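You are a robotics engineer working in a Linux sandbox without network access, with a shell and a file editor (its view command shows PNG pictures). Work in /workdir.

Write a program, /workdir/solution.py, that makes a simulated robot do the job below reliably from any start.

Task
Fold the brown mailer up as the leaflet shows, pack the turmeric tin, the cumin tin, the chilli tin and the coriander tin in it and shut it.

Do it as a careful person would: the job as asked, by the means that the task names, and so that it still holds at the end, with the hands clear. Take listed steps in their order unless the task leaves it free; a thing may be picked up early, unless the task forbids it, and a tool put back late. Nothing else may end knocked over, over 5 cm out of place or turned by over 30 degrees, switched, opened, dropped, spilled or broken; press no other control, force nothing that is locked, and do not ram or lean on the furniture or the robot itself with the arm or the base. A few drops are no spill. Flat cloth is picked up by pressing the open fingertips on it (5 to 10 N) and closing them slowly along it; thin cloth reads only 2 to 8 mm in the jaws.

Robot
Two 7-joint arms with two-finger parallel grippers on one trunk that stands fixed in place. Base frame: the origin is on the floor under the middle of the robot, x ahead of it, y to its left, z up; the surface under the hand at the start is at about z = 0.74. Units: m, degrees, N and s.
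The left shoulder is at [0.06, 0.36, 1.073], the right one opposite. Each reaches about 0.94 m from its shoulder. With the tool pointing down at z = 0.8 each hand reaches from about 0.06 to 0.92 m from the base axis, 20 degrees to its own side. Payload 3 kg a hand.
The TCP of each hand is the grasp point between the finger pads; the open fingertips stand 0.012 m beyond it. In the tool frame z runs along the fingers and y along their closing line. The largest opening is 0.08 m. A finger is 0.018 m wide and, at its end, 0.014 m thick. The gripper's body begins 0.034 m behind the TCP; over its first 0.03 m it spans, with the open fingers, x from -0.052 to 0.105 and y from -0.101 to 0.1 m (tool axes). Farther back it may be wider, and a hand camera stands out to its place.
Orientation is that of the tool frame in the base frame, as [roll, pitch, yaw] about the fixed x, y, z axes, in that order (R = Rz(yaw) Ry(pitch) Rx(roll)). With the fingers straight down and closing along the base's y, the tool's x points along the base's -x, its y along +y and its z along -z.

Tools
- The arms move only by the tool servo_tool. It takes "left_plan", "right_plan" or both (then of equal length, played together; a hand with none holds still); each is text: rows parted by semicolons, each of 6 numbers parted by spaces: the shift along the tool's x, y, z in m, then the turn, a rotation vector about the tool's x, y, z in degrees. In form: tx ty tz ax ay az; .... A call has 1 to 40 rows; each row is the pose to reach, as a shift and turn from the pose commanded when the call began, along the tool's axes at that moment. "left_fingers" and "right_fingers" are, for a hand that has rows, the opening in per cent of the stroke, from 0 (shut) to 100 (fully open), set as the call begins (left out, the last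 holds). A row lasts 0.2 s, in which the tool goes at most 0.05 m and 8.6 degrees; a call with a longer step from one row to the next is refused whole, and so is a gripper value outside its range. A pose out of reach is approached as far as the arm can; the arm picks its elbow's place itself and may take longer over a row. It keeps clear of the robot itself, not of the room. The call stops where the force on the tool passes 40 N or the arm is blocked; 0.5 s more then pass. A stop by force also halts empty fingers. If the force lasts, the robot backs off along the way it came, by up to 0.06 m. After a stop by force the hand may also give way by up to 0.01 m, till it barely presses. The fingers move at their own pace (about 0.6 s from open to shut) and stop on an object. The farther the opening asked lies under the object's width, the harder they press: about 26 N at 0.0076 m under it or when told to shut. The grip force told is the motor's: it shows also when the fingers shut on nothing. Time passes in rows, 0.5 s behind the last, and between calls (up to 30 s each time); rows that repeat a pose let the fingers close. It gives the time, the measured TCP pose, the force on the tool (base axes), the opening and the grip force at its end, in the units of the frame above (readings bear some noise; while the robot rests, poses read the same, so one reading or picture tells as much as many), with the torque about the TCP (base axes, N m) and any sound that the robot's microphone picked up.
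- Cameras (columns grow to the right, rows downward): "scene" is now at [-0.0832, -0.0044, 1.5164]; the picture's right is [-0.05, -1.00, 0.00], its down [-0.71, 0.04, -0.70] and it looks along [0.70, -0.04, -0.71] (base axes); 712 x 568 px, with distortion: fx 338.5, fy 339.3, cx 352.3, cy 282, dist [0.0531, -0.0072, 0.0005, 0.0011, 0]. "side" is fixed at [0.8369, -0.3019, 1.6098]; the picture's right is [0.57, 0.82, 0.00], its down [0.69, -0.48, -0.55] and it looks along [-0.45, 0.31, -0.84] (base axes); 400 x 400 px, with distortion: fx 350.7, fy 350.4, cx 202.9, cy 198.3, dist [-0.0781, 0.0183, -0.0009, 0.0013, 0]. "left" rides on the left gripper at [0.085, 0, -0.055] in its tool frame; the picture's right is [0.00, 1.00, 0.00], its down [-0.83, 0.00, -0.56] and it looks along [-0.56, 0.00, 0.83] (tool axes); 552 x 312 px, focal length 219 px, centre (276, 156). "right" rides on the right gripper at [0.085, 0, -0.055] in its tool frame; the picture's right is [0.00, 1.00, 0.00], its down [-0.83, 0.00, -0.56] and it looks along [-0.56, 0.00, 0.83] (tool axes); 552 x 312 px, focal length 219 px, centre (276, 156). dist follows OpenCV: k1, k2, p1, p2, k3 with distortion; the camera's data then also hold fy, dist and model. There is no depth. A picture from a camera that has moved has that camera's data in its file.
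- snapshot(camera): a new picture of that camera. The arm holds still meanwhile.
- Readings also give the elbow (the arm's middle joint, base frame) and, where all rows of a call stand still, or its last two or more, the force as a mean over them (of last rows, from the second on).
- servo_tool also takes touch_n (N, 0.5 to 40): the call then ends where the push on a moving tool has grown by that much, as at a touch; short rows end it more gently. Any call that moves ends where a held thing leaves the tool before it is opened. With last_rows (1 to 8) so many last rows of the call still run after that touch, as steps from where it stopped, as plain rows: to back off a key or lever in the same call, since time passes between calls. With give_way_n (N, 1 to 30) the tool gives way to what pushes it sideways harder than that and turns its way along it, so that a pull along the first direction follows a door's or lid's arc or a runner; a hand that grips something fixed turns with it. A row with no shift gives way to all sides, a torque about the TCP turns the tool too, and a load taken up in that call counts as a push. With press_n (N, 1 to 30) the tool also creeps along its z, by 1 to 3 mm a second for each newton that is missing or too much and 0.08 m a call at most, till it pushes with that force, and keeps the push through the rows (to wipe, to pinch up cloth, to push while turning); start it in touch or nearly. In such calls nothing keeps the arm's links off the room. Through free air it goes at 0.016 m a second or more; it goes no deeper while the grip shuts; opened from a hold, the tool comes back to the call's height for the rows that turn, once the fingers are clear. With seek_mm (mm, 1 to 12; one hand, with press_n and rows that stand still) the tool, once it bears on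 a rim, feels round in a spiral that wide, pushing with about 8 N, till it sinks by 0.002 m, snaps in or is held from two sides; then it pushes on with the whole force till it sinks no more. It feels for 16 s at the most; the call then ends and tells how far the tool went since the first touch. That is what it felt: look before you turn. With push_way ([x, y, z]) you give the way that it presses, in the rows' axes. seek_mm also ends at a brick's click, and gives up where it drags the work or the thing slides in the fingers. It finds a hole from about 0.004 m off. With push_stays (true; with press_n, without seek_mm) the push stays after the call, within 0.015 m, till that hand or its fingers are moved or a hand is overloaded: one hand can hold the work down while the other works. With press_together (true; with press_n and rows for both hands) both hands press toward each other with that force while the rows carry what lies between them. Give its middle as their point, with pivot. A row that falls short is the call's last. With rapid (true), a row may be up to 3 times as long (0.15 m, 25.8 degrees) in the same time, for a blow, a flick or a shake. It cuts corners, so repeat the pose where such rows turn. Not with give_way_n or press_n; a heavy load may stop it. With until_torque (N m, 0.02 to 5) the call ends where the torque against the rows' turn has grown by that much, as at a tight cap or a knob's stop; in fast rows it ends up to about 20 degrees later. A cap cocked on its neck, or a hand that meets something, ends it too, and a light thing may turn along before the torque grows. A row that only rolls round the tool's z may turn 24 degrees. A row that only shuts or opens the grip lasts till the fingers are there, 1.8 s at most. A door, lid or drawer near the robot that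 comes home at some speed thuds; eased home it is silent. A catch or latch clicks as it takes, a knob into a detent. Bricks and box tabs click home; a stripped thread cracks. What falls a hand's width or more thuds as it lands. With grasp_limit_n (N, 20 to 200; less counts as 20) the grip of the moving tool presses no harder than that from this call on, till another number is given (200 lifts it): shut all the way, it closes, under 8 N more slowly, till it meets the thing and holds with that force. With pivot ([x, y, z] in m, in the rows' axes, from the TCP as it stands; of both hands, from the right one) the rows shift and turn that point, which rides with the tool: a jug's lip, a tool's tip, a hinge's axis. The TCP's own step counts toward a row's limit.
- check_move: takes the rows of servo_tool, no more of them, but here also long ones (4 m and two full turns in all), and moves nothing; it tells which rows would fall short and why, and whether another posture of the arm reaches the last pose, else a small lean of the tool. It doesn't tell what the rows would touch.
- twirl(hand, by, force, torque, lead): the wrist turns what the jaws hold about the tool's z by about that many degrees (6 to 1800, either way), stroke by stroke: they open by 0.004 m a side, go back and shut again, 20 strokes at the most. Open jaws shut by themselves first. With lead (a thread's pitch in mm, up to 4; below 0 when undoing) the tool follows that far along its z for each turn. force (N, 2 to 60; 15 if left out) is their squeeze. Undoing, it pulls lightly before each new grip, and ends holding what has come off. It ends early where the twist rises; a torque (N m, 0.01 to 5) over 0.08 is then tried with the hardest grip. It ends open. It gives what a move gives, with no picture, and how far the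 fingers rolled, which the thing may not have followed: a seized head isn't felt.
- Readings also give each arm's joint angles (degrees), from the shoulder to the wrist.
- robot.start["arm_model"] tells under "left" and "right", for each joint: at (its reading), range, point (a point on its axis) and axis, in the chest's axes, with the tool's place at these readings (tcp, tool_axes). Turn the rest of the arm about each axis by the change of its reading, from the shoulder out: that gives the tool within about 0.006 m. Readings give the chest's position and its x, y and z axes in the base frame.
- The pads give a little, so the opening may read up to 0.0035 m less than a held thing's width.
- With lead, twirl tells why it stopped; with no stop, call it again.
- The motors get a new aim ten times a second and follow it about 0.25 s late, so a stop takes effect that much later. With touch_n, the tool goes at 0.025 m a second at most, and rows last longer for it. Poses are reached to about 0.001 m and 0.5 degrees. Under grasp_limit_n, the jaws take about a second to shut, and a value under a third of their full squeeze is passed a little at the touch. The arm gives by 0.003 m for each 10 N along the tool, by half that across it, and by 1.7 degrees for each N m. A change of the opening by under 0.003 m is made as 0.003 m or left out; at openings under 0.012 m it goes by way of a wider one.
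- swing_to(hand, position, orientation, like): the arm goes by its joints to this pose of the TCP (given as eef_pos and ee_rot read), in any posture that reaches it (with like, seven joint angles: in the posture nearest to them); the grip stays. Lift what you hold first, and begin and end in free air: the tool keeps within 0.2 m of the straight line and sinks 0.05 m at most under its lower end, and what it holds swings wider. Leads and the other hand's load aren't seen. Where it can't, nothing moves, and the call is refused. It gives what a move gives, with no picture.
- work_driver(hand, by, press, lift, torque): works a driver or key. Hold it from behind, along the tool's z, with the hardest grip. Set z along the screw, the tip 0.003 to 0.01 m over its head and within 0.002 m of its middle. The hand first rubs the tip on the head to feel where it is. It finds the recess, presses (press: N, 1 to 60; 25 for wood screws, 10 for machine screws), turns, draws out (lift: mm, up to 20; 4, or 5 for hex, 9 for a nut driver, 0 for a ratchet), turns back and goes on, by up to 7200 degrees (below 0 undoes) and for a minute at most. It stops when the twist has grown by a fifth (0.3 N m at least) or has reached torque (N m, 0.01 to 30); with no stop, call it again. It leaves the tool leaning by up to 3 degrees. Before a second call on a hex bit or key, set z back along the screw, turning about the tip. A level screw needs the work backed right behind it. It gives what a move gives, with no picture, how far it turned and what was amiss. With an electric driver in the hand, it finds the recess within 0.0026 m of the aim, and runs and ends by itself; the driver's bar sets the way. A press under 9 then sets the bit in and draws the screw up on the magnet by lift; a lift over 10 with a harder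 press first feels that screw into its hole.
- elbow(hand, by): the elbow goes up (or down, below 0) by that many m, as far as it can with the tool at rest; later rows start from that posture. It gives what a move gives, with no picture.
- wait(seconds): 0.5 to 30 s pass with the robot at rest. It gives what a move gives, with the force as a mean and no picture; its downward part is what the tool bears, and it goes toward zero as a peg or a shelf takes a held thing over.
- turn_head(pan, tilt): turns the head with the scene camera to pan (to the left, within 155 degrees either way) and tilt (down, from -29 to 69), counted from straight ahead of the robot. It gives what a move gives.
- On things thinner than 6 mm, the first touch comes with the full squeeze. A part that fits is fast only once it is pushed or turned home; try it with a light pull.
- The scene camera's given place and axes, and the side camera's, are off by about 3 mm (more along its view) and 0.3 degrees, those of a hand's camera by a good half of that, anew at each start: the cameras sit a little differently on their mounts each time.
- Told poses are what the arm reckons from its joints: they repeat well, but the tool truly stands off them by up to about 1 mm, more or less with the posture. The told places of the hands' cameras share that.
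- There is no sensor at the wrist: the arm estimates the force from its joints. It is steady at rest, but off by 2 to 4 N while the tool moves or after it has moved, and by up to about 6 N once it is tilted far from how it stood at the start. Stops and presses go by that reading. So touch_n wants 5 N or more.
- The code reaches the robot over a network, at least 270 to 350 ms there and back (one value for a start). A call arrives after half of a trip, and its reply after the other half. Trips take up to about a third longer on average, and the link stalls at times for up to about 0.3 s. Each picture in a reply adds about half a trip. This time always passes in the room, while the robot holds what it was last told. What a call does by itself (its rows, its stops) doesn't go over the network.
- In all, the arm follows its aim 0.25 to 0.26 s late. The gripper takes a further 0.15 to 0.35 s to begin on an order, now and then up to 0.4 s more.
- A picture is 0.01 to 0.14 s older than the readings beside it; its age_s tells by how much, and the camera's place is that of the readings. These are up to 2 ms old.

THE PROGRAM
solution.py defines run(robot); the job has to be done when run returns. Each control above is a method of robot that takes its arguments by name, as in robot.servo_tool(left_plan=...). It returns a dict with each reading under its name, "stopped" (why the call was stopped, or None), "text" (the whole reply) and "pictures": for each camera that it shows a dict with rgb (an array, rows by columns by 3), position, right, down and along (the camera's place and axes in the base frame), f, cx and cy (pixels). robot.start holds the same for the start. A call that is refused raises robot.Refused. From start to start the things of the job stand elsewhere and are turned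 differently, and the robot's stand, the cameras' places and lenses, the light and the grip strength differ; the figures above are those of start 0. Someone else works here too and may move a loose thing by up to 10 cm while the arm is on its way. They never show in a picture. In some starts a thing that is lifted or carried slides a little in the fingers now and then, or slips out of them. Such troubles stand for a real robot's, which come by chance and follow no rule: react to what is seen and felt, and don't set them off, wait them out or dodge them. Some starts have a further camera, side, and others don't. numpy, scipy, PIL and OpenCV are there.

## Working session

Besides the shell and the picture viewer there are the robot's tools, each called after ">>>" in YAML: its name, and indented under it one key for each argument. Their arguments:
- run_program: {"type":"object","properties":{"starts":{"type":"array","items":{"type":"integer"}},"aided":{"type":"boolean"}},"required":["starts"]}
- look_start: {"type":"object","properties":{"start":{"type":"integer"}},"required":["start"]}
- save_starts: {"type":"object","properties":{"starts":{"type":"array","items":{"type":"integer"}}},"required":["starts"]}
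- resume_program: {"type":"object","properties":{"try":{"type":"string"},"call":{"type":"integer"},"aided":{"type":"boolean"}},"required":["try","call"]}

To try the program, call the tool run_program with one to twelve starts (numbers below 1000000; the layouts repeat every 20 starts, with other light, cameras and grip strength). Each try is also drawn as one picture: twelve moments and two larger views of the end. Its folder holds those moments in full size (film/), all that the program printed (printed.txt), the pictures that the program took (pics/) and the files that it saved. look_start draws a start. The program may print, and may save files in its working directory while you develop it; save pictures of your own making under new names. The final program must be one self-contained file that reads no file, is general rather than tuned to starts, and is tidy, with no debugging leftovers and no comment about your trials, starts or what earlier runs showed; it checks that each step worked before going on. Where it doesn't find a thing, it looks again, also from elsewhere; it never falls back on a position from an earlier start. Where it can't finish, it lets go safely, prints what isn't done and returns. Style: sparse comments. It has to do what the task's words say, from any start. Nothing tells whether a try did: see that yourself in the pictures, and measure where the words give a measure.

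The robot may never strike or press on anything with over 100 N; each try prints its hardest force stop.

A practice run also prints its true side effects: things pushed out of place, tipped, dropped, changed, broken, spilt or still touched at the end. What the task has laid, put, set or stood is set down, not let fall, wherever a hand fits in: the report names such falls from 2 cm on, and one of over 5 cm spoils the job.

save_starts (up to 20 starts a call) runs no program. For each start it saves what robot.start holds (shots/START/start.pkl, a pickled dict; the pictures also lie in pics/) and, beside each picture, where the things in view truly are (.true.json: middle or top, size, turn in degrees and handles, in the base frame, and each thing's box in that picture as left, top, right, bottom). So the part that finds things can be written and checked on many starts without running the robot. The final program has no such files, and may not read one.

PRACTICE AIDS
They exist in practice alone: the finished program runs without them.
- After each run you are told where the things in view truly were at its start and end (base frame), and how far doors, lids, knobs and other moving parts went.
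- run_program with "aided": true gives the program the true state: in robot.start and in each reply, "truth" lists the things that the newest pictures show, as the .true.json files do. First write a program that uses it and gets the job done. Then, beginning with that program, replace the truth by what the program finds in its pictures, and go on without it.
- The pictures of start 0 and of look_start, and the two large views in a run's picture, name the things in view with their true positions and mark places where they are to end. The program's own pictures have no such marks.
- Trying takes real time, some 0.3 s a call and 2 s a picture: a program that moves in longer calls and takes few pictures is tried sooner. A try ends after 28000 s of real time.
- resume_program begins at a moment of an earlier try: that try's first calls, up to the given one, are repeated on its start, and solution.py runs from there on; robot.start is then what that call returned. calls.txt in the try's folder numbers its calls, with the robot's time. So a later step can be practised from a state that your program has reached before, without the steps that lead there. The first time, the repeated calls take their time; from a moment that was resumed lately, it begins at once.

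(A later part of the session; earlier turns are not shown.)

```bash
cd /workdir && cat src/b_model.py
```

```text
# The blank, laid flat: each panel's parent, a point and the axis of its crease, and its outline.

def mirrored(half):
    return half + [(u, -v) for u, v in half[::-1]]


PANELS = {
    'base': (None, None, None, mirrored([(-54.2, 93.2), (54.2, 93.2)])),
    'front wall': ('base', (-54.2, 0), (0, 1),
                   mirrored([(-98.5, 4), (-108.5, 11), (-108.5, 89.9), (-54.2, 89.9)])),
    'back wall': ('base', (54.2, 0), (0, -1), mirrored([(54.2, 89.9), (109, 89.9)])),
    'lid': ('back wall', (109, 0), (0, -1), mirrored([(109, 82.2), (213.5, 82.2)])),
    'tuck flap': ('lid', (213.5, 0), (0, -1),
                  mirrored([(213.5, 77.3), (243, 77.3), (253, 73.5), (260, 65), (262.5, 55)])),
}
EAR = [(57, 89.9), (57, 139.4), (92, 139.4), (106, 114.5), (107, 89.9)]
TABS = [(51.7, 155.1), (49, 208.4), (37, 208.4), (36, 211.2), (20, 211.2), (19, 208.4)]
WING = [(113, 82.2), (113, 90), (122, 103), (138, 117), (157, 127.5), (191, 127.5), (206.5, 82.2)]
for side in NAME:
    for part, parent, outline in (
            ('front ear', 'front wall', [(-u, v) for u, v in EAR]),
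            ('back ear', 'back wall', EAR),
            ('outer wall', 'base', [(55, 93.2), (55, 148.4), (-55, 148.4), (-55, 93.2)]),
            ('wall top', NAME[side] + ' outer wall', [(52, 148.4), (52, 155.1), (-52, 155.1), (-52, 148.4)]),
            ('inner wall', NAME[side] + ' wall top', TABS + [(-u, v) for u, v in TABS[::-1]]),
            ('lid wing', 'lid', WING)):
        PANELS[f'{NAME[side]} {part}'] = (parent, (0, side * outline[0][1]), (side, 0),
                                          [(u, side * v) for u, v in outline])
SLOTS = [[(a * 17, b * 84), (a * 39.5, b * 84), (a * 39.5, b * 88.6), (a * 17, b * 88.6)]
         for a in (1, -1) for b in (1, -1)]


def edge_pieces():
    """Short pieces of every panel's rim, on both faces: panel, crease, ends and a point inside."""
    names, pieces = list(PANELS), []
    shapes = [np.float32(panel[3]) for panel in PANELS.values()]
    for i, shape in [*enumerate(shapes), *((0, np.float32(slot)) for slot in SLOTS)]:
        for a, b in zip(shape, np.roll(shape, 1, 0)):
            if norm(b - a) < 6:
                continue
            ends = np.linspace(a, b, max(1, round(norm(b - a) / 12)) + 1)
            for p, q in zip(ends, ends[1:]):
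                middle, across = (p + q) / 2, np.array([a[1] - b[1], b[0] - a[0]]) / norm(b - a)
                across *= cv2.pointPolygonTest(shapes[i], (middle + across).tolist(), False)
                beyond = [j for j, other in enumerate(shapes) if j != i
                          and cv2.pointPolygonTest(other, (middle - across / 2).tolist(), False) > 0]
                crease = names[max(i, beyond[0])] if beyond else None
                pieces += [(i, crease, [[*x, z, 1] for x in (p, q, middle + 5 * across)]) for z in (0, 2 * HALF)]
    owners, creases, points = zip(*pieces)
    return np.array(owners), creases, np.array(points)


OWNER, CREASE, PIECES = edge_pieces()
PLACE = {'x': 10, 'y': 10, 'yaw': 5}
HAND_CAMERA = rigid([85, 0, -55], rot('y', -34) @ rot('z', 90))
HULLS = [ConvexHull(panel[3]).equations for panel in PANELS.values()]


def panel_frames(state):
    frames = {'base': on_table(state['x'], state['y'], state['yaw'])}
    for name, (parent, point, axis, _) in PANELS.items():
        if parent:
            turn, point = cv2.Rodrigues(np.radians(state[name]) * np.r_[axis, 0.0])[0], np.r_[point, HALF]
            frames[name] = frames[parent] @ rigid(point - turn @ point, turn)
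    return np.array(list(frames.values()))


def piece_points(state):
    return np.einsum('nij,nkj->nki', panel_frames(state)[OWNER, :3], PIECES)


def hidden(state, points, eye):
    """Which of the points a panel hides from the eye."""
    result = np.zeros(len(points), bool)
    for frame, hull in zip(panel_frames(state), HULLS):
        local, local_eye = ((p - frame[:3, 3]) @ frame[:3, :3] - [0, 0, HALF] for p in (points, eye))
        share = local[:, 2] / (local[:, 2] - local_eye[2] + 1e-9)
        hit = local[:, :2] + share[:, None] * (local_eye[:2] - local[:, :2])
        result |= (share > 0) & (share < 1) & ((hit @ hull[:, :2].T + hull[:, 2]).max(1) < -0.05)
    return result


def table_grid(xs, ys, height=0):
    x, y = np.meshgrid(xs, ys, indexing='ij')
    return np.stack([x, y, np.full(x.shape, TABLE + height)], -1)


class View:
    """A picture, with its colours scaled so that wood grain and noise count little."""

    def __init__(self, camera, picture, width=None):
        self.camera, self.lens = camera, picture
        self.told = rigid(np.array(picture['position']) * 1000,
                          np.array([picture[k] for k in ('right', 'down', 'along')]).T)
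        log = np.log(cv2.GaussianBlur(picture['rgb'].astype('f'), (0, 0), 0.7) + 6)
        self.clear = np.ones(log.shape[:2], 'f')
        if width is not None:
            self.mask_fingers(width)
        # Colour as redness, yellowness and brightness, counted from that of the table.
        colour = log @ np.float32([[1, 0, 0], [-1, 1, 1], [0, -1, 0]])
        table = self.project({}, table_grid(range(400, 660, 10), range(-420, 421, 10)))
        table = self.read(colour, table)[self.read(self.clear, table) > 0.9]
        table = table if len(table) > 100 else colour.reshape(-1, 3)
        warmth = table[:, :2].sum(1)
        self.colour = colour - np.median(table[warmth >= np.median(warmth)], axis=0)
        self.pale = np.clip((-0.12 - self.colour[..., :2].sum(2)) / 0.18, 0, 1)
        self.brown = self.clear * (self.pale < 0.6) * (abs(self.colour[..., 0] - 0.1) < 0.3)
        steps = np.concatenate([np.gradient(log, axis=k)[self.brown > 0][::7] for k in (0, 1)])
        calm = steps = np.r_[steps, 0.01 * np.eye(3)]
        for _ in range(4):
            whiten = np.linalg.cholesky(inv(calm.T @ calm / len(calm) + 1e-7 * np.eye(3)))
            calm = steps[norm(steps @ whiten, axis=1) < 3.2]
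        self.plain = (log @ whiten).astype('f')

    def mask_fingers(self, width):
        tool = self.told @ inv(HAND_CAMERA)
        for s in NAME:
            for slices in (((14, 17), (-5, 17)), ((-5, 17), (-45, 36))):
                corners = [[x, s * (width / 2 + y), z, 1] for z, thick in slices
                           for x in (-11, 11) for y in (-2, thick)]
                pixels = self.project({}, np.array(corners) @ tool[:3].T).astype(np.int32)
                cv2.fillConvexPoly(self.clear, cv2.convexHull(pixels), 0)

    def pose(self, state):
        """The camera's frame, with the error of its mount taken out."""
        mount = np.array([state.get((self.camera, i), 0.0) for i in range(6)])
        return self.told @ rigid(mount[:3], cv2.Rodrigues(np.radians(mount[3:]))[0])

    def project(self, state, points):
        pose, lens = self.pose(state), self.lens
        x, y, z = np.moveaxis((points - pose[:3, 3]) @ pose[:3, :3], -1, 0)
        x, y = (np.where(z > 1, np.clip(c / np.maximum(z, 1), -1.8, 1.8), 1.8) for c in (x, y))
        k1, k2, p1, p2, k3 = lens.get('dist', np.zeros(5))
        r = x * x + y * y
        gain = 1 + r * (k1 + r * (k2 + r * k3))
        x, y = x * gain + 2 * p1 * x * y + p2 * (r + 2 * x * x), y * gain + p1 * (r + 2 * y * y) + 2 * p2 * x * y
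        return np.stack([lens['cx'] + lens['f'] * x, lens['cy'] + lens.get('fy', lens['f']) * y], -1)

    @staticmethod
    def read(image, pixels, border=cv2.BORDER_CONSTANT):
        flat = pixels.reshape(len(pixels), -1, 2).astype('f')
        values = cv2.remap(image, flat, None, cv2.INTER_LINEAR, borderMode=border)
        return values.reshape(pixels.shape[:-1] + image.shape[2:])


class Edges:
    """The pieces that a view should show, and how much edge it shows at offsets across each."""

    def __init__(self, view, state, reach, among=True):
        self.view, self.offsets = view, np.arange(-reach, reach + 0.1, 0.5)
        index = np.flatnonzero(np.array([crease is None or state[crease] > 35 for crease in CREASE]) & among)
        points = piece_points(state)[index]
        pixels = view.project(state, points)
        along, middle = pixels[:, 1] - pixels[:, 0], pixels[:, :2].mean(1)
        length = norm(along, axis=1) + 1e-9
        shown = ((middle > 3) & (middle < np.array(view.clear.shape[::-1]) - 4)).all(1) & (length > 1.5)
        shown &= ~hidden(state, points[:, :2].mean(1), view.pose(state)[:3, 3])
        self.index, self.middle = index[shown], middle[shown]
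        self.normal = (along[:, ::-1] * [1, -1] / length[:, None])[shown]
        # The edges of a panel seen edge-on fall together and must not count twice.
        spread = abs(((pixels[shown, 2] - self.middle) * self.normal).sum(1)) / length[shown]
        self.weight = np.minimum(length[shown] / 8, 1) * np.clip(10 * spread, 0.35, 1)
        self.match = self.card = np.zeros((len(self.index), len(self.offsets)))
        if not len(self.index):
            return
        across = np.arange(-reach - 0.5, reach + 0.6, 0.5)[:, None] * self.normal[:, None]
        spots = self.middle[:, None] + np.linspace(-0.4, 0.4, 5)[:, None] * along[shown, None]
        colours = view.read(view.plain, spots[:, :, None] + across[:, None], cv2.BORDER_REPLICATE).mean(1)
        strength = ((colours[:, 2:] - colours[:, :-2]) ** 2).sum(2)
        # Where the panel's own side of the edge isn't brown, the robot is in the way.
        self.card = (view.read(view.brown, pixels[shown, 2, None] + across[:, 1:-1])
                     * view.read(view.clear, self.middle[:, None] + across[:, 1:-1])) > 0.9
        self.match = np.where(self.card, strength / (strength + 9), 0.25)

    def slopes(self, nudges):
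        """Pixels across each piece for each unit of the nudged parameters."""
        shifts = [((self.view.project(other, points[self.index]) - self.middle) * self.normal).sum(1)
                  for other, points in nudges]
        return (np.array(shifts[1:]) - shifts[0]).T / 0.1

    def score(self, shifts=0, blur=1):
        match = maximum_filter1d(self.match, 2 * blur + 1, axis=1) - 0.3 - 0.04 * blur
        column = np.rint(2 * (shifts - self.offsets[0])).astype(int).clip(0, len(self.offsets) - 1)
        return match[np.arange(len(match)), column] @ self.weight


def nudged(state, keys):
    states = [state] + [{**state, k: state[k] + 0.1} for k in keys]
    return [(other, piece_points(other)[:, :2].mean(1)) for other in states]


def support(views, state):
    """How well the edges seen bear the state out: about 0.1 by chance and 0.5 where it is right."""
    edges = [Edges(view, state, 1) for view in views]
    return sum(e.score() for e in edges) / (30 + sum(e.card[:, 2] @ e.weight for e in edges))


def slide(views, state, span, turn):
    """The best place for the mailer on a grid around its present one, and the score there."""
    steps = np.linspace(-1, 1, 13)
    changes = np.stack(np.meshgrid(span * steps, span * steps, turn * steps), -1).reshape(-1, 3)
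    total, nudges = 0, nudged(state, PLACE)
    for view in views:
        scale = view.lens['f'] / max(150, norm(view.told[:3, 3] - [state['x'], state['y'], TABLE]))
        edges = Edges(view, state, round(2.2 * span * scale))
        total = total + edges.score(changes @ edges.slopes(nudges).T, round(span * scale / 5))
    best = changes[np.argmax(total - 0.01 * norm(changes, axis=1))]
    return total.max(), {**state, **{k: state[k] + d for k, d in zip(PLACE, best)}}


def scan(views, state, name):
    """The state with the angle for one crease at which its edges match best, beyond chance."""
    family = [name]
    for child, panel in PANELS.items():
        family += [child] * (panel[0] in family)
    among = np.isin(OWNER, [list(PANELS).index(k) for k in family])
    # The box's rim can pass for a shut lid, but not while the tins' labels show.
    gaping = name == 'lid' and find_labels(views, state, *((state[k] - 45, state[k] + 45) for k in 'xy'))
    angles = np.r_[state[name], -15:125:1.5 if name in ('back wall', 'lid') else 3.5]
    angles = angles[angles < 70] if gaping else angles
    total = -np.minimum(abs(angles - state[name]), 30) / 14
    for view in views:
        tries = [Edges(view, {**state, name: angle}, 1.5, among) for angle in angles]
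        scores, weights = np.array([(e.match.max(1) @ seen, seen.sum())
                                    for e in tries for seen in [e.card[:, 3] * e.weight]]).T
        total += scores - 1.22 * weights * scores.sum() / (weights.sum() + 1)
    return {**state, name: angles[total.argmax()]}


def refine(views, state, spread, widths=(2.5, 1.8, 1.2, 0.9, 0.9)):
    """Draws the model's edges onto those seen. spread: the free parameters and how far each may be off."""
    start, state = state, dict(state)
    for width in widths:
        matrix = np.diag([1 / x ** 2 for x in spread.values()])
        vector = matrix @ [start[k] - state[k] for k in spread]
        nudges = nudged(state, spread)
        for view in views:
            edges = Edges(view, state, round(3 * width))
            slopes = edges.slopes(nudges)
            bell = np.exp(-0.5 * (edges.offsets / width) ** 2)
            pull = edges.card * edges.match ** 3 * bell / bell.sum()
            weight = edges.weight / (pull.sum(1) + 0.05)
            matrix += slopes.T @ (slopes * (weight * pull.sum(1))[:, None])
            vector += slopes.T @ (weight * (pull @ edges.offsets))
        for k, step in zip(spread, np.linalg.solve(matrix, vector)):
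            state[k] += 1.6 * step
    return state


def fit(views, state, loose=(), unknown=()):
    """Fits the mailer near its expected place. Loose creases may be a little off, unknown ones a lot."""
    state = slide(views, state, 18, 6)[1]
    for _ in range(2 if unknown else 1):
        state = refine(views, state, PLACE, (2.5, 1.8, 1.2))
        for name in unknown:
            state = scan(views, state, name)
        state = refine(views, state, {**PLACE, **dict.fromkeys(loose, 1.5)})
    return state


def search(views, state, span, turn):
    """Looks for the mailer far and wide, and fits it at the best places."""
    shifts, turns = np.arange(-span, span + 1, 40), np.arange(-turn, turn + 1, 15)
    found = [slide(views, {**state, 'x': state['x'] + x, 'y': state['y'] + y, 'yaw': state['yaw'] + a}, 24, 9)
             for x in shifts for y in shifts for a in turns]
    found = [slide(views, place, 12, 4) for _, place in sorted(found, key=lambda f: -f[0])[:30]]
    found = [fit(views, place) for _, place in sorted(found, key=lambda f: -f[0])[:6]]
    return max(found, key=lambda place: support(views, place))


def roundness(inside, outside, inner, outer):
    """On a 2 mm grid: the mean of one map over a disc, less that of another on the worst part of a ring."""
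    dx, dy = np.mgrid[-36:37:2, -36:37:2]
    radius, octant = np.hypot(dx, dy), np.arctan2(dy, dx) // (np.pi / 4) % 8
    disc, arcs = radius <= inner, [(abs(radius - outer) < 2) & (octant == k) for k in range(8)]
    ring = np.sort([cv2.filter2D(outside, -1, arc / arc.sum()) for arc in arcs], 0)
    return cv2.filter2D(inside, -1, disc / disc.sum()) - ring[-3:].mean(0)


def padded_grid(xs, ys, height):
    return table_grid(*(np.arange(low - 24, high + 24, 2) for low, high in (xs, ys)), height)


def peaks(grid, score, least):
    places, grid, score = [], grid[12:-12, 12:-12], score[12:-12, 12:-12].clip(0)
    while score.max() > least:
        near = norm(grid - grid.reshape(-1, 3)[score.argmax()], axis=2)
        weight = score ** 2 * (near < 9)
        places.append(np.tensordot(weight, grid[..., :2]) / weight.sum())
        score[near < 33] = 0
    return places


def find_labels(views, state, xs, ys):
    """Places of the tins' pale round labels within these bounds, the likeliest first."""
    grid, total = padded_grid(xs, ys, 27), 0
    for view in views:
        pixels = view.project(state, grid)
        pale, seen = view.read(view.pale * view.clear, pixels), view.read(view.clear, pixels)
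        label = pale * np.clip(view.read(view.colour, pixels)[..., 2] + 1.1, 0, 1)
        total = total + np.maximum(roundness(label, np.maximum(pale, 0.7 - seen), 13, 20.5) - 0.25, 0)
    return peaks(grid, total, 0.25)


def find_lumps(views, state, xs, ys):
    """Places where something of a tin's size stands out from its ground, whichever way up it lies."""
    grid, odd, seen = padded_grid(xs, ys, 19), 0, 0.5
    for view in views:
        pixels = view.project(state, grid)
        covered = hidden(state, grid.reshape(-1, 3), view.pose(state)[:3, 3]).reshape(grid.shape[:2])
        shown = view.read(view.clear, pixels) * ~covered
        colour = np.uint8(np.clip(view.read(view.colour, pixels) * 80 + 150, 0, 255))
        change = norm(cv2.absdiff(colour, cv2.medianBlur(colour, 41)) * [2, 2, 1], axis=2)
        odd, seen = odd + shown * np.clip(change / 20 - 0.6, 0, 1), seen + shown
    return peaks(grid, roundness(odd / seen, odd / seen, 17, 33), 0.3)


def tint(views, state, place):
    """How yellow, plain, red and green a tin's rim and side are."""
    turn = np.arange(0, 360, 15)
    rim = np.concatenate([np.c_[place + r * np.c_[cos(turn), sin(turn)], 0 * turn + TABLE + z]
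                          for r, z in ((18, 26), (20, 18))])
    colours = [view.read(view.colour, pixels)[view.read(view.clear - view.pale, pixels) > 0.9]
               for view in views for pixels in [view.project(state, rim)]]
    low, high = np.percentile(np.concatenate(colours + [np.zeros((1, 3))]), [15, 85], axis=0)
    return [high[1] - 0.2, 0.1, high[0] - 0.15, -1.5 * low[0] - 0.1]


def find_table(views, state):
    """The x of the table's front edge and of the leaflet's foot; the y of the leaflet's ends and of the room's wall."""
    xs, ys = np.arange(195, 1000), np.arange(-700, 440, 4)
    pixels = [view.project(state, table_grid(xs, ys)) for view in views]
    shade = np.median([view.read(view.colour, p)[:, ys > -500, 2] for view, p in zip(views, pixels)
                       if view.camera == 'scene'], axis=0)
    edge = xs[np.median(shade[6:290] - shade[:284], axis=1).argmax() + 3]
    # The arms are pale too, so a place counts as pale only if no view shows wood there.
    pale = 1 - np.max([view.read((1 - view.pale) * view.clear, p) for view, p in zip(views, pixels)], axis=0)
    onset = pale * (1 - np.roll(pale, 25, axis=0))
    row = np.argmax((onset[:, abs(ys) < 470].mean(1) > 0.2) & (xs > edge + 380))
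    band = np.convolve(onset[row + 4:row + 20].max(0) * (ys > -500), np.ones(105), 'same')
    middle = ys[band > band.max() - 3].mean()
    beyond = (pale[abs(xs - edge - 200) < 180].mean(0) > 0.6) & (ys < -500)
    return edge, xs[row], (middle - 215, middle + 215), ys[beyond].max(initial=ys[0])
```

```bash
cd /workdir && cat src/a_core.py src/b_sight.py
```

```text
"""Folds the mailer, packs the four tins and shuts the lid.

Lengths are in mm and angles in degrees. The mailer's frame has its origin on the table under
the middle of the base: u runs toward the lid, v sideways (toward the hand in question), z up.
"""
from itertools import product

import cv2
import numpy as np
from numpy.linalg import inv, norm
from scipy.ndimage import maximum_filter1d
from scipy.optimize import linear_sum_assignment
from scipy.spatial import ConvexHull
from scipy.spatial.transform import Rotation

L, R = 1, -1
NAME = {L: 'left', R: 'right'}
TABLE = 740.0
TIP = 12.4
HALF = 1.3
TINS = ('turmeric', 'cumin', 'chilli', 'coriander')
ELBOW_UP = np.array([17, 3, -7, 144, 1, 33, -35.0])
ELBOW_OUT = np.array([-68, 25, 75, 141, -38, 40, -8.0])


class Trouble(Exception):
    """A step did not go as planned."""


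def sin(a):
    return np.sin(np.radians(a))


def cos(a):
    return np.cos(np.radians(a))


def rot(axis, angle):
    return Rotation.from_euler(axis, angle, degrees=True).as_matrix()


def rigid(shift, turn=np.eye(3)):
    pose = np.eye(4)
    pose[:3, :3], pose[:3, 3] = turn, shift
    return pose


def on_table(x, y, yaw=0):
    return rigid([x, y, TABLE], rot('z', yaw))


def heading(frame):
    return np.degrees(np.arctan2(frame[1, 0], frame[0, 0]))


def raised(pose, height):
    return rigid([0, 0, height]) @ pose


WORLD = on_table(0, 0)
DOWN = rot('y', 180)


def split(s, pose):
    """A hand's pose as place, lean and yaw; the yaw is unwrapped within the wrist's range."""
    turn = pose[:3, :3] @ DOWN.T
    lean = np.cross([0, 0, 1], turn[:, 2])
    lean *= np.arctan2(norm(lean), turn[2, 2]) / max(norm(lean), 1e-9)
    yaw = heading(Rotation.from_rotvec(-lean).as_matrix() @ turn)
    return np.r_[pose[:3, 3], np.degrees(lean[:2]), (130 - s * yaw) % 360 - 130]


def join(s, q):
    lean = Rotation.from_rotvec([q[3], q[4], 0], degrees=True).as_matrix()
    return rigid(q[:3], lean @ rot('z', -s * q[5]) @ DOWN)


class Arms:
    """Both arms, moved along lists of poses."""

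    def __init__(self, robot):
        self.robot, self.reply = robot, robot.start
        self.aim = {s: self.pose(s) for s in NAME}
        self.box = WORLD
        self.clicks = 0

    def pose(self, s):
        turn = Rotation.from_euler('xyz', self.reply[NAME[s] + '_ee_rot'], degrees=True)
        return rigid(np.array(self.reply[NAME[s] + '_eef_pos']) * 1000, turn.as_matrix())

    def width(self, s):
        return self.reply[NAME[s] + '_width'] * 1000

    def tip_height(self, s):
        return self.pose(s)[2, 3] - TABLE - TIP

    def at(self, s, u, v, z, out=0, back=0, yaw=0, tip=(0, 0), frame=None):
        """The pose that puts a point of the fingertips' plane at (u, v, z).

        The hand leans out to its own side and back toward the lid. At yaw 0 its camera is toward
        the robot, at 90 outward; tip is then (toward the camera, toward the lid).
        """
        turn = rot('x', -s * out) @ rot('y', back) @ rot('z', -s * yaw) @ DOWN
        place = np.array([u, s * v, z]) - turn @ [tip[0], s * tip[1], TIP]
        return (self.box if frame is None else frame) @ rigid(place, turn)

    def shifted(self, s, u=0, v=0, z=0, pose=None):
        return rigid(self.box[:3, :3] @ [u, s * v, z]) @ (self.aim[s] if pose is None else pose)

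    def over(self, s, goal, height):
        """A way to the goal that crosses no lower than this height of the TCP."""
        return [raised(p, max(0, TABLE + height - p[2, 3])) for p in (self.aim[s], goal)] + [goal]

    def rows(self, s, way, speed, turn):
        rows, here = [], split(s, self.aim[s])
        for pose in way if isinstance(way, list) else [way]:
            step = split(s, pose) - here
            seconds = max(norm(step[:3]) / speed, (norm(step[3:5]) + abs(step[5])) / turn)
            count = max(1, int(np.ceil(seconds / 0.2 - 1e-6)))
            rows += [join(s, here + step * (i + 1) / count) for i in range(count)]
            here = here + step
        return rows

    def plan(self, s, rows):
        steps = [inv(self.aim[s]) @ pose for pose in rows]
        steps = [[*d[:3, 3] / 1000, *Rotation.from_matrix(d[:3, :3]).as_rotvec(True)] for d in steps]
        return '; '.join(' '.join(f'{x:.5f}' for x in step) for step in steps)

    def call(self, tool, **arguments):
        try:
            reply = getattr(self.robot, tool)(**arguments)
        except self.robot.Refused as refusal:
            raise Trouble(f'a move was refused ({refusal})')
        self.reply = {**self.reply, **reply}
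        self.clicks += str(reply.get('heard')).count('click')
        return reply

    def move(self, ways, speed=150, turn=40, grip=None, hold=0, soft=False, **options):
        """Plays the ways together. A stop raises Trouble or, if soft, gives False."""
        rows = {s: self.rows(s, way, speed, turn) for s, way in ways.items()}
        count = max(map(len, rows.values())) + hold
        rows = {s: way + way[-1:] * (count - len(way)) for s, way in rows.items()}
        fingers = {NAME[s] + '_fingers': width / 0.8 for s, width in (grip or {}).items()}
        for first in range(0, count, 40):
            part = {s: way[first:first + 40] for s, way in rows.items()}
            plans = {NAME[s] + '_plan': self.plan(s, way) for s, way in part.items()}
            reply = self.call('servo_tool', **plans, **fingers, **options)
            self.aim.update({s: way[-1] for s, way in part.items()})
            short = [s for s in rows if NAME[s] + ' hand out of reach' in reply['text']]
            if not (reply['stopped'] or short):
                continue
            meant = dict(self.aim)
            self.aim.update({s: self.pose(s) for s in (NAME if reply['stopped'] else short)})
            if soft:
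                return False
            if short or 'held thing left' not in reply['stopped']:
                raise Trouble(reply['stopped'] or 'a pose was out of reach')
            # Card that slides off a finger stops the call too; go on from the nearest row.
            near = min(range(first, min(count, first + 40)), key=lambda i: sum(
                norm((rows[s][i] - self.aim[s])[:3, 3]) for s in rows))
            meant.update({s: way[near:] for s, way in rows.items()})
            return self.move(meant, speed, turn, grip, **options)
        return True

    def go(self, s, way, speed=150, grip=None, **options):
        return self.move({s: way}, speed, grip=None if grip is None else {s: grip}, **options)

    def jaws(self, s, width, hold=4):
        self.go(s, self.aim[s], grip=width, hold=hold)

    def wait(self, seconds):
        self.call('wait', seconds=seconds)

    def swing(self, s, pose, like):
        turn = Rotation.from_matrix(pose[:3, :3]).as_euler('xyz', degrees=True)
        self.call('swing_to', hand=NAME[s], position=(pose[:3, 3] / 1000).tolist(),
                  orientation=turn.tolist(), like=like.tolist())
        self.aim[s] = pose
        if self.reply['stopped']:
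            self.aim = {s: self.pose(s) for s in NAME}
            raise Trouble(self.reply['stopped'])

    def settle(self, s, pose, posture):
        """Brings a drifted elbow or wrist back, in stages so that the hand keeps near the pose."""
        for _ in range(5):
            joints = np.array(self.reply[NAME[s] + '_joint angles'])
            off = abs(posture - joints).max()
            stages = int((off + 25) // 35)
            for i in range(stages):
                self.swing(s, pose, joints + (posture - joints) * (i + 1) / stages * max(1, 18 / off))

    def snapshot(self, camera):
        return self.call('snapshot', camera=camera)['pictures'][camera]




class Sight(Arms):
    """Keeps track of the mailer, the tins and the table."""

    def __init__(self, robot):
        super().__init__(robot)
        self.state = {**dict.fromkeys(PANELS, 0.0), 'x': 460, 'y': 0, 'yaw': 0}
        self.loose, self.usual = [], 0.4
        self.tins, self.fallen = {}, []

    def view(self, s=None):
        if s is None:
            return View('scene', self.snapshot('scene'))
        return View(NAME[s], self.snapshot(NAME[s]), self.width(s))

    def views(self):
        return [self.view(), self.view(L), self.view(R)]

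    def look_around(self, views, enough):
        """Adds views from higher up and other sides till they are enough."""
        for x, y, yaw in ((440, 310, 10), (440, 200, 70), (460, 200, 120)):
            if enough(views):
                return True
            self.move({s: self.at(s, x, y, 240, yaw=yaw, frame=WORLD) for s in NAME})
            views += self.views()
        return enough(views)

    def accept(self, state):
        self.state, self.box = state, on_table(state['x'], state['y'], state['yaw'])

    def survey(self, vantages):
        """Finds the flat blank. Seen with the hands turned three ways, it also shows how the cameras sit."""
        seen, overview = [], [View('scene', self.robot.start['pictures']['scene']), self.view()]
        ahead = self.state
        for vantage in 3 * vantages:
            self.move({s: self.at(s, *vantage[:3], yaw=vantage[3], frame=WORLD) for s in NAME}, grip={L: 0, R: 0})
            views = self.views()
            state = fit(views, self.state)
            if not seen or support(views, state) < 0.7 * self.usual:
                state = search(views, ahead, 200, 60)
            if np.hypot(state['x'] - self.state['x'], state['y'] - self.state['y']) > 10:
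                seen = []
            self.state, self.usual = state, support(views, state)
            seen += views * bool(self.usual > 0.15)
            if len(seen) == 3 * len(vantages):
                break
        else:
            raise Trouble('the mailer was not found')
        mounts = {(camera, i): (3 if i < 3 else 0.3) * share for i in range(6)
                  for camera, share in (('scene', 1), ('left', 0.55), ('right', 0.55))}
        state = {**state, **dict.fromkeys(mounts, 0.0)}
        self.accept(refine(seen, state, {**PLACE, **mounts}, (3, 3, 2.5, 2, 1.5, 1.2, 1, 0.9, 0.9, 0.9)))
        self.usual = support(seen, self.state)
        if not self.look_around(overview + seen, self.map_table):
            raise Trouble('the table and the leaflet were not made out')

    def map_table(self, views):
        self.edge, self.foot, self.leaflet, self.wall = find_table(views, self.state)
        return 390 < self.foot - self.edge < 600

    def measure(self, views, expected):
        """Measures the mailer; expected gives the angles that the creases just worked should have."""
        self.loose = [k for k in PANELS if k in self.loose or k in expected]
        guess = {**self.state, **expected, 'x': self.box[0, 3], 'y': self.box[1, 3], 'yaw': heading(self.box)}
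        found = [fit(views, guess, self.loose, expected)]
        if support(views, found[0]) < 0.77 * self.usual:
            found += [fit(views, place, self.loose, self.loose) for place in (guess, search(views, guess, 120, 30))]
        state = max(found, key=lambda place: support(views, place))
        share = support(views, state) / self.usual
        if share < 0.6:
            return False
        self.usual *= (1 + share) / 2 if share > 0.77 else 1
        self.accept(state)
        return True

    def look(self, expected=()):
        views = self.views()
        if not self.measure(views, dict(expected)):
            raise Trouble('the mailer is not where it should be')
        return views

    def moved(self):
        before = self.box
        self.look()
        change = inv(before) @ self.box
        return norm(change[:2, 3]) > 6 or abs(heading(change)) > 3

    def spot_tins(self, views, any_way_up=False):
        bounds = (self.edge + 5, self.foot + 120), (self.wall + 25, 450)
        labels = find_labels(views, self.state, *bounds)
        lumps = find_lumps(views, self.state, *bounds) if any_way_up else []
        lumps = [p for p in lumps if all(norm(p - label) > 33 for label in labels)]
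        found = [(p, i >= len(labels)) for i, p in enumerate(labels + lumps)
                 if p[0] < self.foot - 10 or not self.leaflet[0] < p[1] < self.leaflet[1]][:4]
        tints = np.reshape([tint(views, self.state, place) for place, _ in found], (-1, 4))
        found = {TINS[k]: found[i] for k, i in zip(*linear_sum_assignment(-tints.T))}
        self.tins = {name: place for name, (place, _) in found.items()}
        self.fallen = [name for name, (_, fallen) in found.items() if fallen]
        return len(self.tins) == len(TINS)

    def tin_below(self, s, place):
        labels = find_labels([self.view(s)], self.state, *((c - 26, c + 26) for c in place))
        return next((p for p in labels if norm(p - place) < 15), None)

    def obstacles(self, but):
        """Points on the leaflet, what stands behind it, the room's wall, the mailer and all tins but one."""
        t, z = (g.ravel() for g in np.meshgrid(np.arange(-215, 216, 10), np.arange(0, 240, 14)))
        x, y = self.tins[but]
        points = [np.c_[self.foot + 0.4 * z, np.mean(self.leaflet) + t, TABLE + z],
                  np.c_[self.foot + 142 + 0.22 * z, y + t, TABLE + z],
                  np.c_[x + t, self.wall + 0 * t, TABLE + z], piece_points(self.state)[:, 0]]
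        turn = np.arange(0, 360, 20)
        for name, place in self.tins.items():
            radius, height = (24, 40) if name in self.fallen else (20, 26)
            if name != but:
                points.append(np.c_[place + radius * np.c_[cos(turn), sin(turn)], 0 * turn + TABLE + height])
        points = np.concatenate(points)
        return points[points[:, 2] > TABLE + 8]
```

```bash
cd /workdir && sed -n 1,400p src/c_steps.py
```

```text
HINGE = np.array([54.3, 56.2])
LID = 104.5
SLOTS_FOR_TINS = ((25, 30), (-20, 30), (25, -30), (-20, -30))
HAND = np.array([[(-20, -101, -100), (20, 101, -34)], [(-52, -15, -78), (-20, 15, -42)],
                 [(20, -19, -95), (112, 19, -46)], [(-44, -44, -230), (44, 44, -100)]])


def ray(angle):
    """In (u, z): the way of a panel that has turned this far from upright toward the front."""
    return np.array([-sin(angle), cos(angle)])


def face(angle):
    """In (u, z): the normal of that panel's outer face."""
    return np.array([cos(angle), sin(angle)])


def clearance(pose, width, points, loaded=False):
    """The least gap between the points and the hand, with or without a tin in it."""
    fingers = [[(-9, y - 7, -34), (9, y + 7, TIP)] for y in (-width / 2 - 7, width / 2 + 7)]
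    low, high = np.r_[HAND, fingers + loaded * [[(-20, -16, 0), (20, 16, 28)]]].transpose(1, 0, 2)
    local = (points - pose[:3, 3]) @ pose[:3, :3]
    local = local[(abs(local[:, :2]) < 130).all(1), None]
    beyond = np.maximum(low - local, local - high)
    return (norm(np.maximum(beyond, 0), axis=2) + np.minimum(beyond.max(2), 0)).min(initial=15)


class Job(Sight):
    """The steps of the job. s is the hand at work and -s the other one."""

    def __init__(self, robot):
        super().__init__(robot)
        self.grasp, self.locked, self.eased, self.left_posture = None, [], False, ELBOW_OUT

    def aside(self, s, yaw=45, height=130):
        self.go(s, self.over(s, self.at(s, 520, 270, height, yaw=yaw, frame=WORLD), height), 200)

    def rest(self, s):
        goal = self.at(s, 520, 280, 150, yaw=45, frame=WORLD)
        if not np.allclose(goal, self.aim[s], atol=0.01):
            self.go(s, [self.over(s, goal, 110)[0], goal], 220, turn=42, soft=True)
            if self.reply['stopped']:
                raise Trouble(self.reply['stopped'])
        self.settle(s, goal, self.left_posture if s == L else ELBOW_UP)

    def rest_both(self):
        for s in NAME:
            self.rest(s)

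    def press(self, s, u, v, cross, grip, **lean):
        """Holds a flat panel down."""
        self.go(s, self.over(s, self.at(s, u, v, 8, **lean), cross), 200, grip)
        self.go(s, self.at(s, u, v, 4, **lean), 10)
        self.go(s, self.at(s, u, v, -4, **lean), 3)

    # Tins

    def tin_pose(self, s, place, z, lean, yaw=0):
        return self.at(s, 0, 0, z, back=lean, frame=on_table(*place, -s * yaw))

    def in_box(self, place):
        return (inv(self.box) @ [*place, TABLE, 1])[:2]

    def boxed(self, place):
        return self.state['left outer wall'] > 60 and (abs(self.in_box(place)) < [45, 78]).all()

    def stowed(self, place):
        """Whether a tin is in the box and leaves room for the wings and the tuck flap."""
        return self.boxed(place) and self.in_box(place)[0] > -27 and abs(self.in_box(place)[1]) < 52

    def parked(self, place):
        return 275 < abs(place[1]) < 410 and self.foot - 105 < place[0] < self.foot - 30

    def find_tins(self):
        views = self.look()
        if not self.look_around(views, self.spot_tins):
            self.spot_tins(views, any_way_up=True)
        if len(views) > 3:
            self.rest_both()

    def plan_grab(self, s, name, leans):
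        """The lean, the yaw, the opening and the way in that leave the hand the most room."""
        place, points = self.tins[name], self.obstacles(name)
        shoulder = np.array([60, s * 360, 1073])
        easy = np.interp(norm(place - shoulder[:2]), [300, 550], [8, -10])
        choices = product(leans, range(-90, 121, 15), (55, 100, 240), (70, 60) if name in self.fallen else (62, 48))
        choices = sorted((abs(yaw - 20) / 40 + abs(lean - easy) / 6 + height / 50 - width / 5, lean, yaw, height, width)
                         for lean, yaw, height, width in choices)
        best, plan = -8, None
        for cost, lean, yaw, height, width in choices:
            if 15 - cost <= best:
                break
            way = [self.tin_pose(s, p, z, lean, yaw)
                   for p, z in (((520, s * 280), height), (place, height), (place, 55))]
            grip = self.tin_pose(s, place, 15.4, lean, yaw)
            passed = [rigid(a[:3, 3] + t * (b - a)[:3, 3], a[:3, :3])
                      for a, b in zip(way, way[1:]) for t in (0.4, 0.6, 0.8, 0.9, 1)]
            room = min(clearance(pose, width, points) for pose in passed + [grip])
            stretch = max(792, *(norm((pose @ [0, 0, -210, 1])[:3] - shoulder) for pose in (way[1], grip))) - 792
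            if room > -3 and room - cost - 2 * stretch > best:
                best, plan = room - cost - 2 * stretch, (lean, yaw, width, way)
        if plan is None:
            raise Trouble(f'the hand has no room at the {name} tin')
        return plan

    def grab(self, s, name, leans):
        """Takes hold of a tin. Gives the hand's lean, or None if it has come back empty."""
        lean, yaw, width, way = self.plan_grab(s, name, leans)
        self.go(s, self.over(s, way[0], 150)[1:], 150, width)
        if self.tins[name][0] > self.foot or self.tins[name][1] < self.wall + 125:
            self.go(s, way[1:], 25, touch_n=14)
        else:
            self.go(s, way[1:], 110)
        place = self.tins[name] if name in self.fallen else self.tin_below(s, self.tins[name])
        if place is not None:
            self.go(s, self.tin_pose(s, place, 45, lean, yaw), 40)
            if self.go(s, self.tin_pose(s, place, 15.4, lean, yaw), 18, soft=True):
                self.jaws(s, 0)
                if 22 < self.width(s) < width - 5:
                    return lean
                self.jaws(s, width)
        self.go(s, way[::-1], 80)
        return None

    def route(self, s, name, goal):
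        """A short, clear and low way for the held tin, to just above the goal."""
        start, points = self.aim[s], self.obstacles(name)
        turns = [start[:2, 3], *product(np.arange(440, self.foot - 50, 60), s * np.arange(200, 381, 60))]
        ways = [[raised(pose, lift) for pose in (start, rigid([*turn, start[2, 3]], start[:3, :3]), goal)]
                + [raised(goal, 7)] for lift in (7, 38, 85, 225) for turn in turns]
        best, chosen = -np.inf, None
        for way in ways:
            rows = self.rows(s, way, 100, 40)
            cost = len(rows) / 5 + (way[0] - start)[2, 3] / 30
            if 15 - cost > best:
                room = sorted(clearance(pose, 39, points, True) for pose in rows)
                worth = (room[0] + np.mean(room[:5])) / 2 + 5 * min(room[0], 0) - cost
                best, chosen = (worth, way) if worth > best else (best, chosen)
        return chosen

    def bring(self, s, way):
        arrived = self.go(s, way, 100, soft=True)
        if not arrived:
            self.wait(0.5)
        return arrived and self.width(s) > 22

    def set_down(self, s, floor=0, limit=np.inf):
        """Lowers a held tin till it stands, and lets go unless that is higher than the limit."""
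        if self.width(s) > 22:
            self.go(s, raised(self.aim[s], floor + 14.7 - self.tip_height(s)), 10, soft=True, touch_n=8)
        down = self.width(s) > 22 and self.tip_height(s) < limit
        if down:
            self.jaws(s, self.width(s) + 6.4, 3)
        return down

    def park(self, name):
        """Sets a tin in a far corner, clear of the blank and the hands."""
        s = L if self.tins[name][1] > 0 else R
        others = [p for k, p in self.tins.items() if k != name]
        spots = [np.array([self.foot - x, s * y]) for x in (60, 90) for y in range(290, 400, 10)]
        spot = max(spots, key=lambda q: min([norm(q - p) for p in others] + [78]))
        lean = self.grab(s, name, (8, 0, -10, -20))
        if lean is not None:
            self.bring(s, self.route(s, name, self.tin_pose(s, spot, 15.4, lean)))
            self.set_down(s, 0)
            self.go(s, raised(self.aim[s], 35), 80)
        self.rest(s)

    def park_tins(self):
        for _ in range(12):
            self.find_tins()
            todo = [k for k, p in self.tins.items() if not self.parked(p)]
            if not todo:
                return
            self.park(max(todo, key=lambda k: self.tins[k][0]))
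        raise Trouble('the tins could not be moved aside')

    def slide_tin(self, s, name, slot):
        """Draws a tin that has fallen into the box to its place, by the fingertips on its top."""
        def at(place, z):
            return self.at(s, np.clip(place[0], -30, 5), s * np.clip(place[1], -56, 56), z, back=-10)

        place = self.in_box(self.tins[name])
        self.go(s, [at((-25, place[1]), 90), at((-20, place[1]), 62)], 110, 0)
        touched = not self.go(s, [at(place, 46), at(place, 25)], 10, soft=True, touch_n=6)
        z = self.tip_height(s) - 1.5
        return touched and self.go(s, [at(place, z), at(slot, z)], 20, soft=True)

    def pack(self, name, slot):
        def at(u, z):
            return self.at(s, u, s * slot[1], z, back=-10)

        s = L if self.tins[name][1] > 0 else R
        outside = self.at(s, -25, 215, 82, back=-10)
        # The upright lid keeps the hand from the rear row, so those tins are pushed there.
        u = min(5, slot[0])
        if self.boxed(self.tins[name]):
            self.go(s, outside)
            placed = self.slide_tin(s, name, (u, slot[1]))
        elif self.grab(s, name, (-10,)) is None:
            return
        else:
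            placed = self.bring(s, self.route(s, name, raised(outside, -66.6))) and not self.moved()
            placed = placed and self.bring(s, [outside, at(-22, 82), at(min(u, -15), 52), at(u, 45)])
            placed = placed and self.set_down(s, 2 * HALF, 32)
        if placed and u < slot[0]:
            self.go(s, [at(u, 46), at(-28, 46)], 40)
            self.jaws(s, 0)
            if self.go(s, at(-28, 19), 18, soft=True, touch_n=10):
                self.go(s, at(-4, 19), 25, soft=True)
        if (abs(self.in_box(self.aim[s][:2, 3])) < [75, 150]).all():
            self.go(s, [raised(self.aim[s], 15), self.shifted(s, -10, 0, 82 - self.tip_height(s)), outside], 110)
        if not placed:
            self.set_down(s, 0)

    def pack_tins(self):
        slid = []
        for _ in range(16):
            self.rest_both()
            self.find_tins()
            todo, free = dict(self.tins), list(SLOTS_FOR_TINS)
            for slot in SLOTS_FOR_TINS:
                there = [k for k, p in todo.items() if norm(self.in_box(p) - slot) < 11 + 5 * slid.count(k) ** 2]
                if there and (25, slot[1]) not in set(free) - {slot}:
                    del todo[there[0]]
                    free.remove(slot)
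            if not todo or all(map(self.stowed, self.tins.values())):
                return
            name = max(todo, key=lambda k: (self.boxed(todo[k]), k not in self.fallen, -abs(todo[k][1])))
            slid += [name] * bool(self.boxed(todo[name]))
            if self.parked(todo[name]) or self.boxed(todo[name]):
                self.pack(name, max(free, key=lambda slot: slot[1] * self.in_box(todo[name])[1]))
            else:
                self.park(name)

    # Front wall

    def drag_to_edge(self):
        """Slides the blank till its front wall overhangs the table."""
        goal = on_table(self.edge + 88.5, 60, -3)
        for _ in range(10):
            start = self.box
            change = inv(start) @ goal
            x, y = (goal - start)[:2, 3]
            if abs(x) < 6 and abs(y) < 20 and abs(heading(change)) < 3:
                return
            travel = {s: (change @ [0, s * 122, 0, 1])[:2] - [0, s * 122] for s in NAME}
            # The card follows only three quarters of the fingers' way.
            share = min(1, 70 / max(map(norm, travel.values()))) / 0.74
            spots = {s: [15, s * 122] - 0.13 * share * travel[s] for s in NAME}

            def at(s, z, done=0):
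                frame = start @ rigid(change[:3, 3] * done, rot('z', heading(change) * done))
                return self.at(s, spots[s][0], s * spots[s][1], z, back=8, yaw=80, tip=(0, 14), frame=frame)

            self.move({s: self.over(s, at(s, 60), 70) for s in NAME}, 200, grip={L: 0, R: 0})
            if self.moved():
                continue
            self.move({s: at(s, 9) for s in NAME}, 80)
            self.move({s: at(s, 4) for s in NAME}, 10)
            self.move({s: at(s, 0) for s in NAME}, 3)
            self.move({s: [at(s, 0, t) for t in np.linspace(0, share, 5)[1:]] for s in NAME}, 35, soft=True)
            self.move({s: raised(self.aim[s], 70) for s in NAME})
            self.look()
        raise Trouble('the blank could not be slid to the edge')

    def raise_front(self):
        def ramp(u, z, lean=30):
            return self.at(R, u, 68, z, back=-lean, yaw=180, tip=(9, 0))

        def arc(a, r, du=0, dz=0):
            return ramp(-54 - r * cos(a) - HALF * sin(a) + du, HALF + r * sin(a) - HALF * cos(a) + dz)

        self.drag_to_edge()
        self.aside(L, 130, 70)
        self.aside(R, 150, 100)
        self.go(R, [self.at(R, -60, 68, 80, yaw=180), ramp(-115, 30)], 200, 0)
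        self.go(R, ramp(-110, -10), 60)
        self.press(L, 25, 55, 60, 80, back=22, yaw=180, tip=(9, 0))
        self.go(R, ramp(-102, -10), 10)
        self.go(R, [arc(a, 54.5, 6.5 + min(a, 20) / 10, -10) for a in range(0, 51, 5)], 25)
        # Every crease is folded well past its place and held, since card springs back.
        self.go(R, [arc(a, 42) for a in range(62, 141, 6)], 40)
        self.go(R, [arc(145, 42), arc(151, 42)], 10)
        self.wait(25)
        self.go(R, [arc(a, 42) for a in range(139, 40, -12)] + [ramp(-115, 40), ramp(-115, 75, 10)], 80)
        self.aside(L, 90, 90)
        self.go(R, self.at(R, -20, 108, 120, yaw=150), 200)
        self.aside(R, 90)
        self.look({'front wall': 85, 'left front ear': -7, 'right front ear': -7})
        self.rest_both()

    def held(self, tilt=0, wall=90, dz=0):
        """The pose of the hand on the front wall, with the base tipped up about its rear crease."""
        s, v, out = self.grasp
        crease = rigid([54 - 108 * cos(tilt), 0, HALF + 108 * sin(tilt) + dz], rot('y', wall + tilt - 90))
        return self.at(s, 0, v, 36.7, out=out, yaw=90, frame=self.held_frame @ crease)

    def take_front(self, s, v=60, out=12):
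        self.grasp, self.held_frame = (s, v, out), self.box
        self.slack = self.state['front wall']
        goal = self.held(wall=self.slack + 1)
        near = self.shifted(s, u=-10, pose=goal)
        self.go(s, self.over(s, self.shifted(s, u=-35, z=40, pose=near), 90)[:2] + [raised(near, 40)], 150, 40)
        if self.moved():
            raise Trouble('the mailer has been moved')
        self.go(s, near, 80)
        self.go(s, goal, 40, 22)
        self.jaws(s, 0)
        if not 1.5 < self.width(s) < 5:
            raise Trouble('the front wall is not in the jaws')
        self.go(s, self.held(dz=0.3), turn=20)
        self.state['front wall'] = 90

    def carry(self, x, y):
        self.box, self.held_frame = on_table(x, y), on_table(x, y) @ inv(self.box) @ self.held_frame
        self.go(self.grasp[0], self.held(dz=0.5), 60, turn=25)
        self.look()
        if self.width(self.grasp[0]) < 1.5 or norm(self.box[:2, 3] - [x, y]) > 12:
            raise Trouble('the front wall has slipped in the jaws')

    def let_go(self):
        s = self.grasp[0]
        self.go(s, self.held(wall=88, dz=0.3), turn=25)
        self.go(s, self.shifted(s, u=-8), 15, 36)
        self.go(s, [self.shifted(s, z=45), self.shifted(s, u=-35, z=50)])
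        self.grasp, self.state['front wall'] = None, self.slack

    def hold_front(self, s):
        if self.grasp and self.grasp[0] == s:
            return
        if self.grasp:
            self.let_go()
        self.rest_both()
        self.look()
        self.take_front(s)
        self.carry(min(500, self.foot - 192), 0)

    # Back wall

    def bend_back(self):
        """Tips the base up against the pinned back wall, so that the lid then stands off the table."""
        self.aside(L, 150, 90)
        self.press(L, 70, 62, 60, 0, back=15, out=10, yaw=180, tip=(9, 14))
        self.go(R, [self.held(a, max(84, 90 - a)) for a in range(5, 55, 5)], 50)
        self.wait(10)
        self.go(R, [self.held(a, 86) for a in range(49, 29, -5)], 50)
        self.go(L, [self.shifted(L, z=40), self.shifted(L, 20, 140, 100)], 120)
        self.go(R, [self.held(a, max(86, 90 - a)) for a in range(25, -1, -5)], 50)

    def push_back(self):
        def behind(a, du=0):
            lean = np.interp(a, [25, 55], [12, 0])
            if a < 90:
                u, z = 54 + 208.5 * cos(a) + HALF - 20.5 * sin(lean), 208.5 * sin(a) - 20.5 * cos(lean)
            else:
                u, z = 54 + 188 * cos(a) + HALF * sin(a), HALF + 188 * sin(a) - HALF * cos(a)
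            return self.at(R, u + du, 30, z, back=lean, tip=(9, 0))

        start = behind(14, 7)
        self.go(R, [self.at(R, 100, 150, 190, yaw=45), self.at(R, 268, 30, 160)], 200)
        self.go(R, [self.shifted(R, 6, 0, 40, start), start], 100, 0)
        self.go(R, [behind(a, -1) for a in range(14, 50, 4)], 40)
        self.go(R, [behind(a) for a in (*range(52, 93, 4), *range(100, 149, 4))], 80)
        self.wait(30)
        self.go(R, [behind(a) for a in range(140, 75, -8)], 120)
        self.go(R, [self.at(R, 125, 30, 190), self.at(R, 100, 250, 230, yaw=45)], 200)

    def raise_back(self):
        self.take_front(R, 65, 0)
        if self.state['back wall'] < 15:
            self.carry(min(500, self.foot - 275), -40)
            self.bend_back()
            self.look({'back wall': 22})
        x = np.clip(self.foot - 345, 342, 465)
        self.carry(x, np.interp(x, [342, 465], [-15, -70]))
        self.press(L, 0, 194, 70, 50, yaw=90)
        self.let_go()
        for _ in range(2):
            self.push_back()
            self.look({'back wall': 80, 'lid': 3})
            if self.state['back wall'] > 60:
                break
        self.go(L, self.shifted(L, z=90))

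    # Ears

    def touching(self, s, point, normal, **lean):
        """The pose in which the shut fingertips touch a panel at a point of its mid-plane."""
        axes = self.at(s, 0, 0, 0, frame=WORLD, **lean)[:3, :3]
        x, y, _ = abs(axes.T @ (normal * [1, s, 1]))
        return self.at(s, *(point + normal * (9 * x + 14 * y + HALF)), **lean)

    def on_ear(self, s, end, a, wall, reach, z, **lean):
        turn = rot('y', end * (90 - wall))
        point = [54 * end, 0, HALF] + turn @ [-end * reach * sin(a), 89 + reach * cos(a), z]
        return self.touching(s, point, turn @ [end * cos(a), sin(a), 0], **lean)
```

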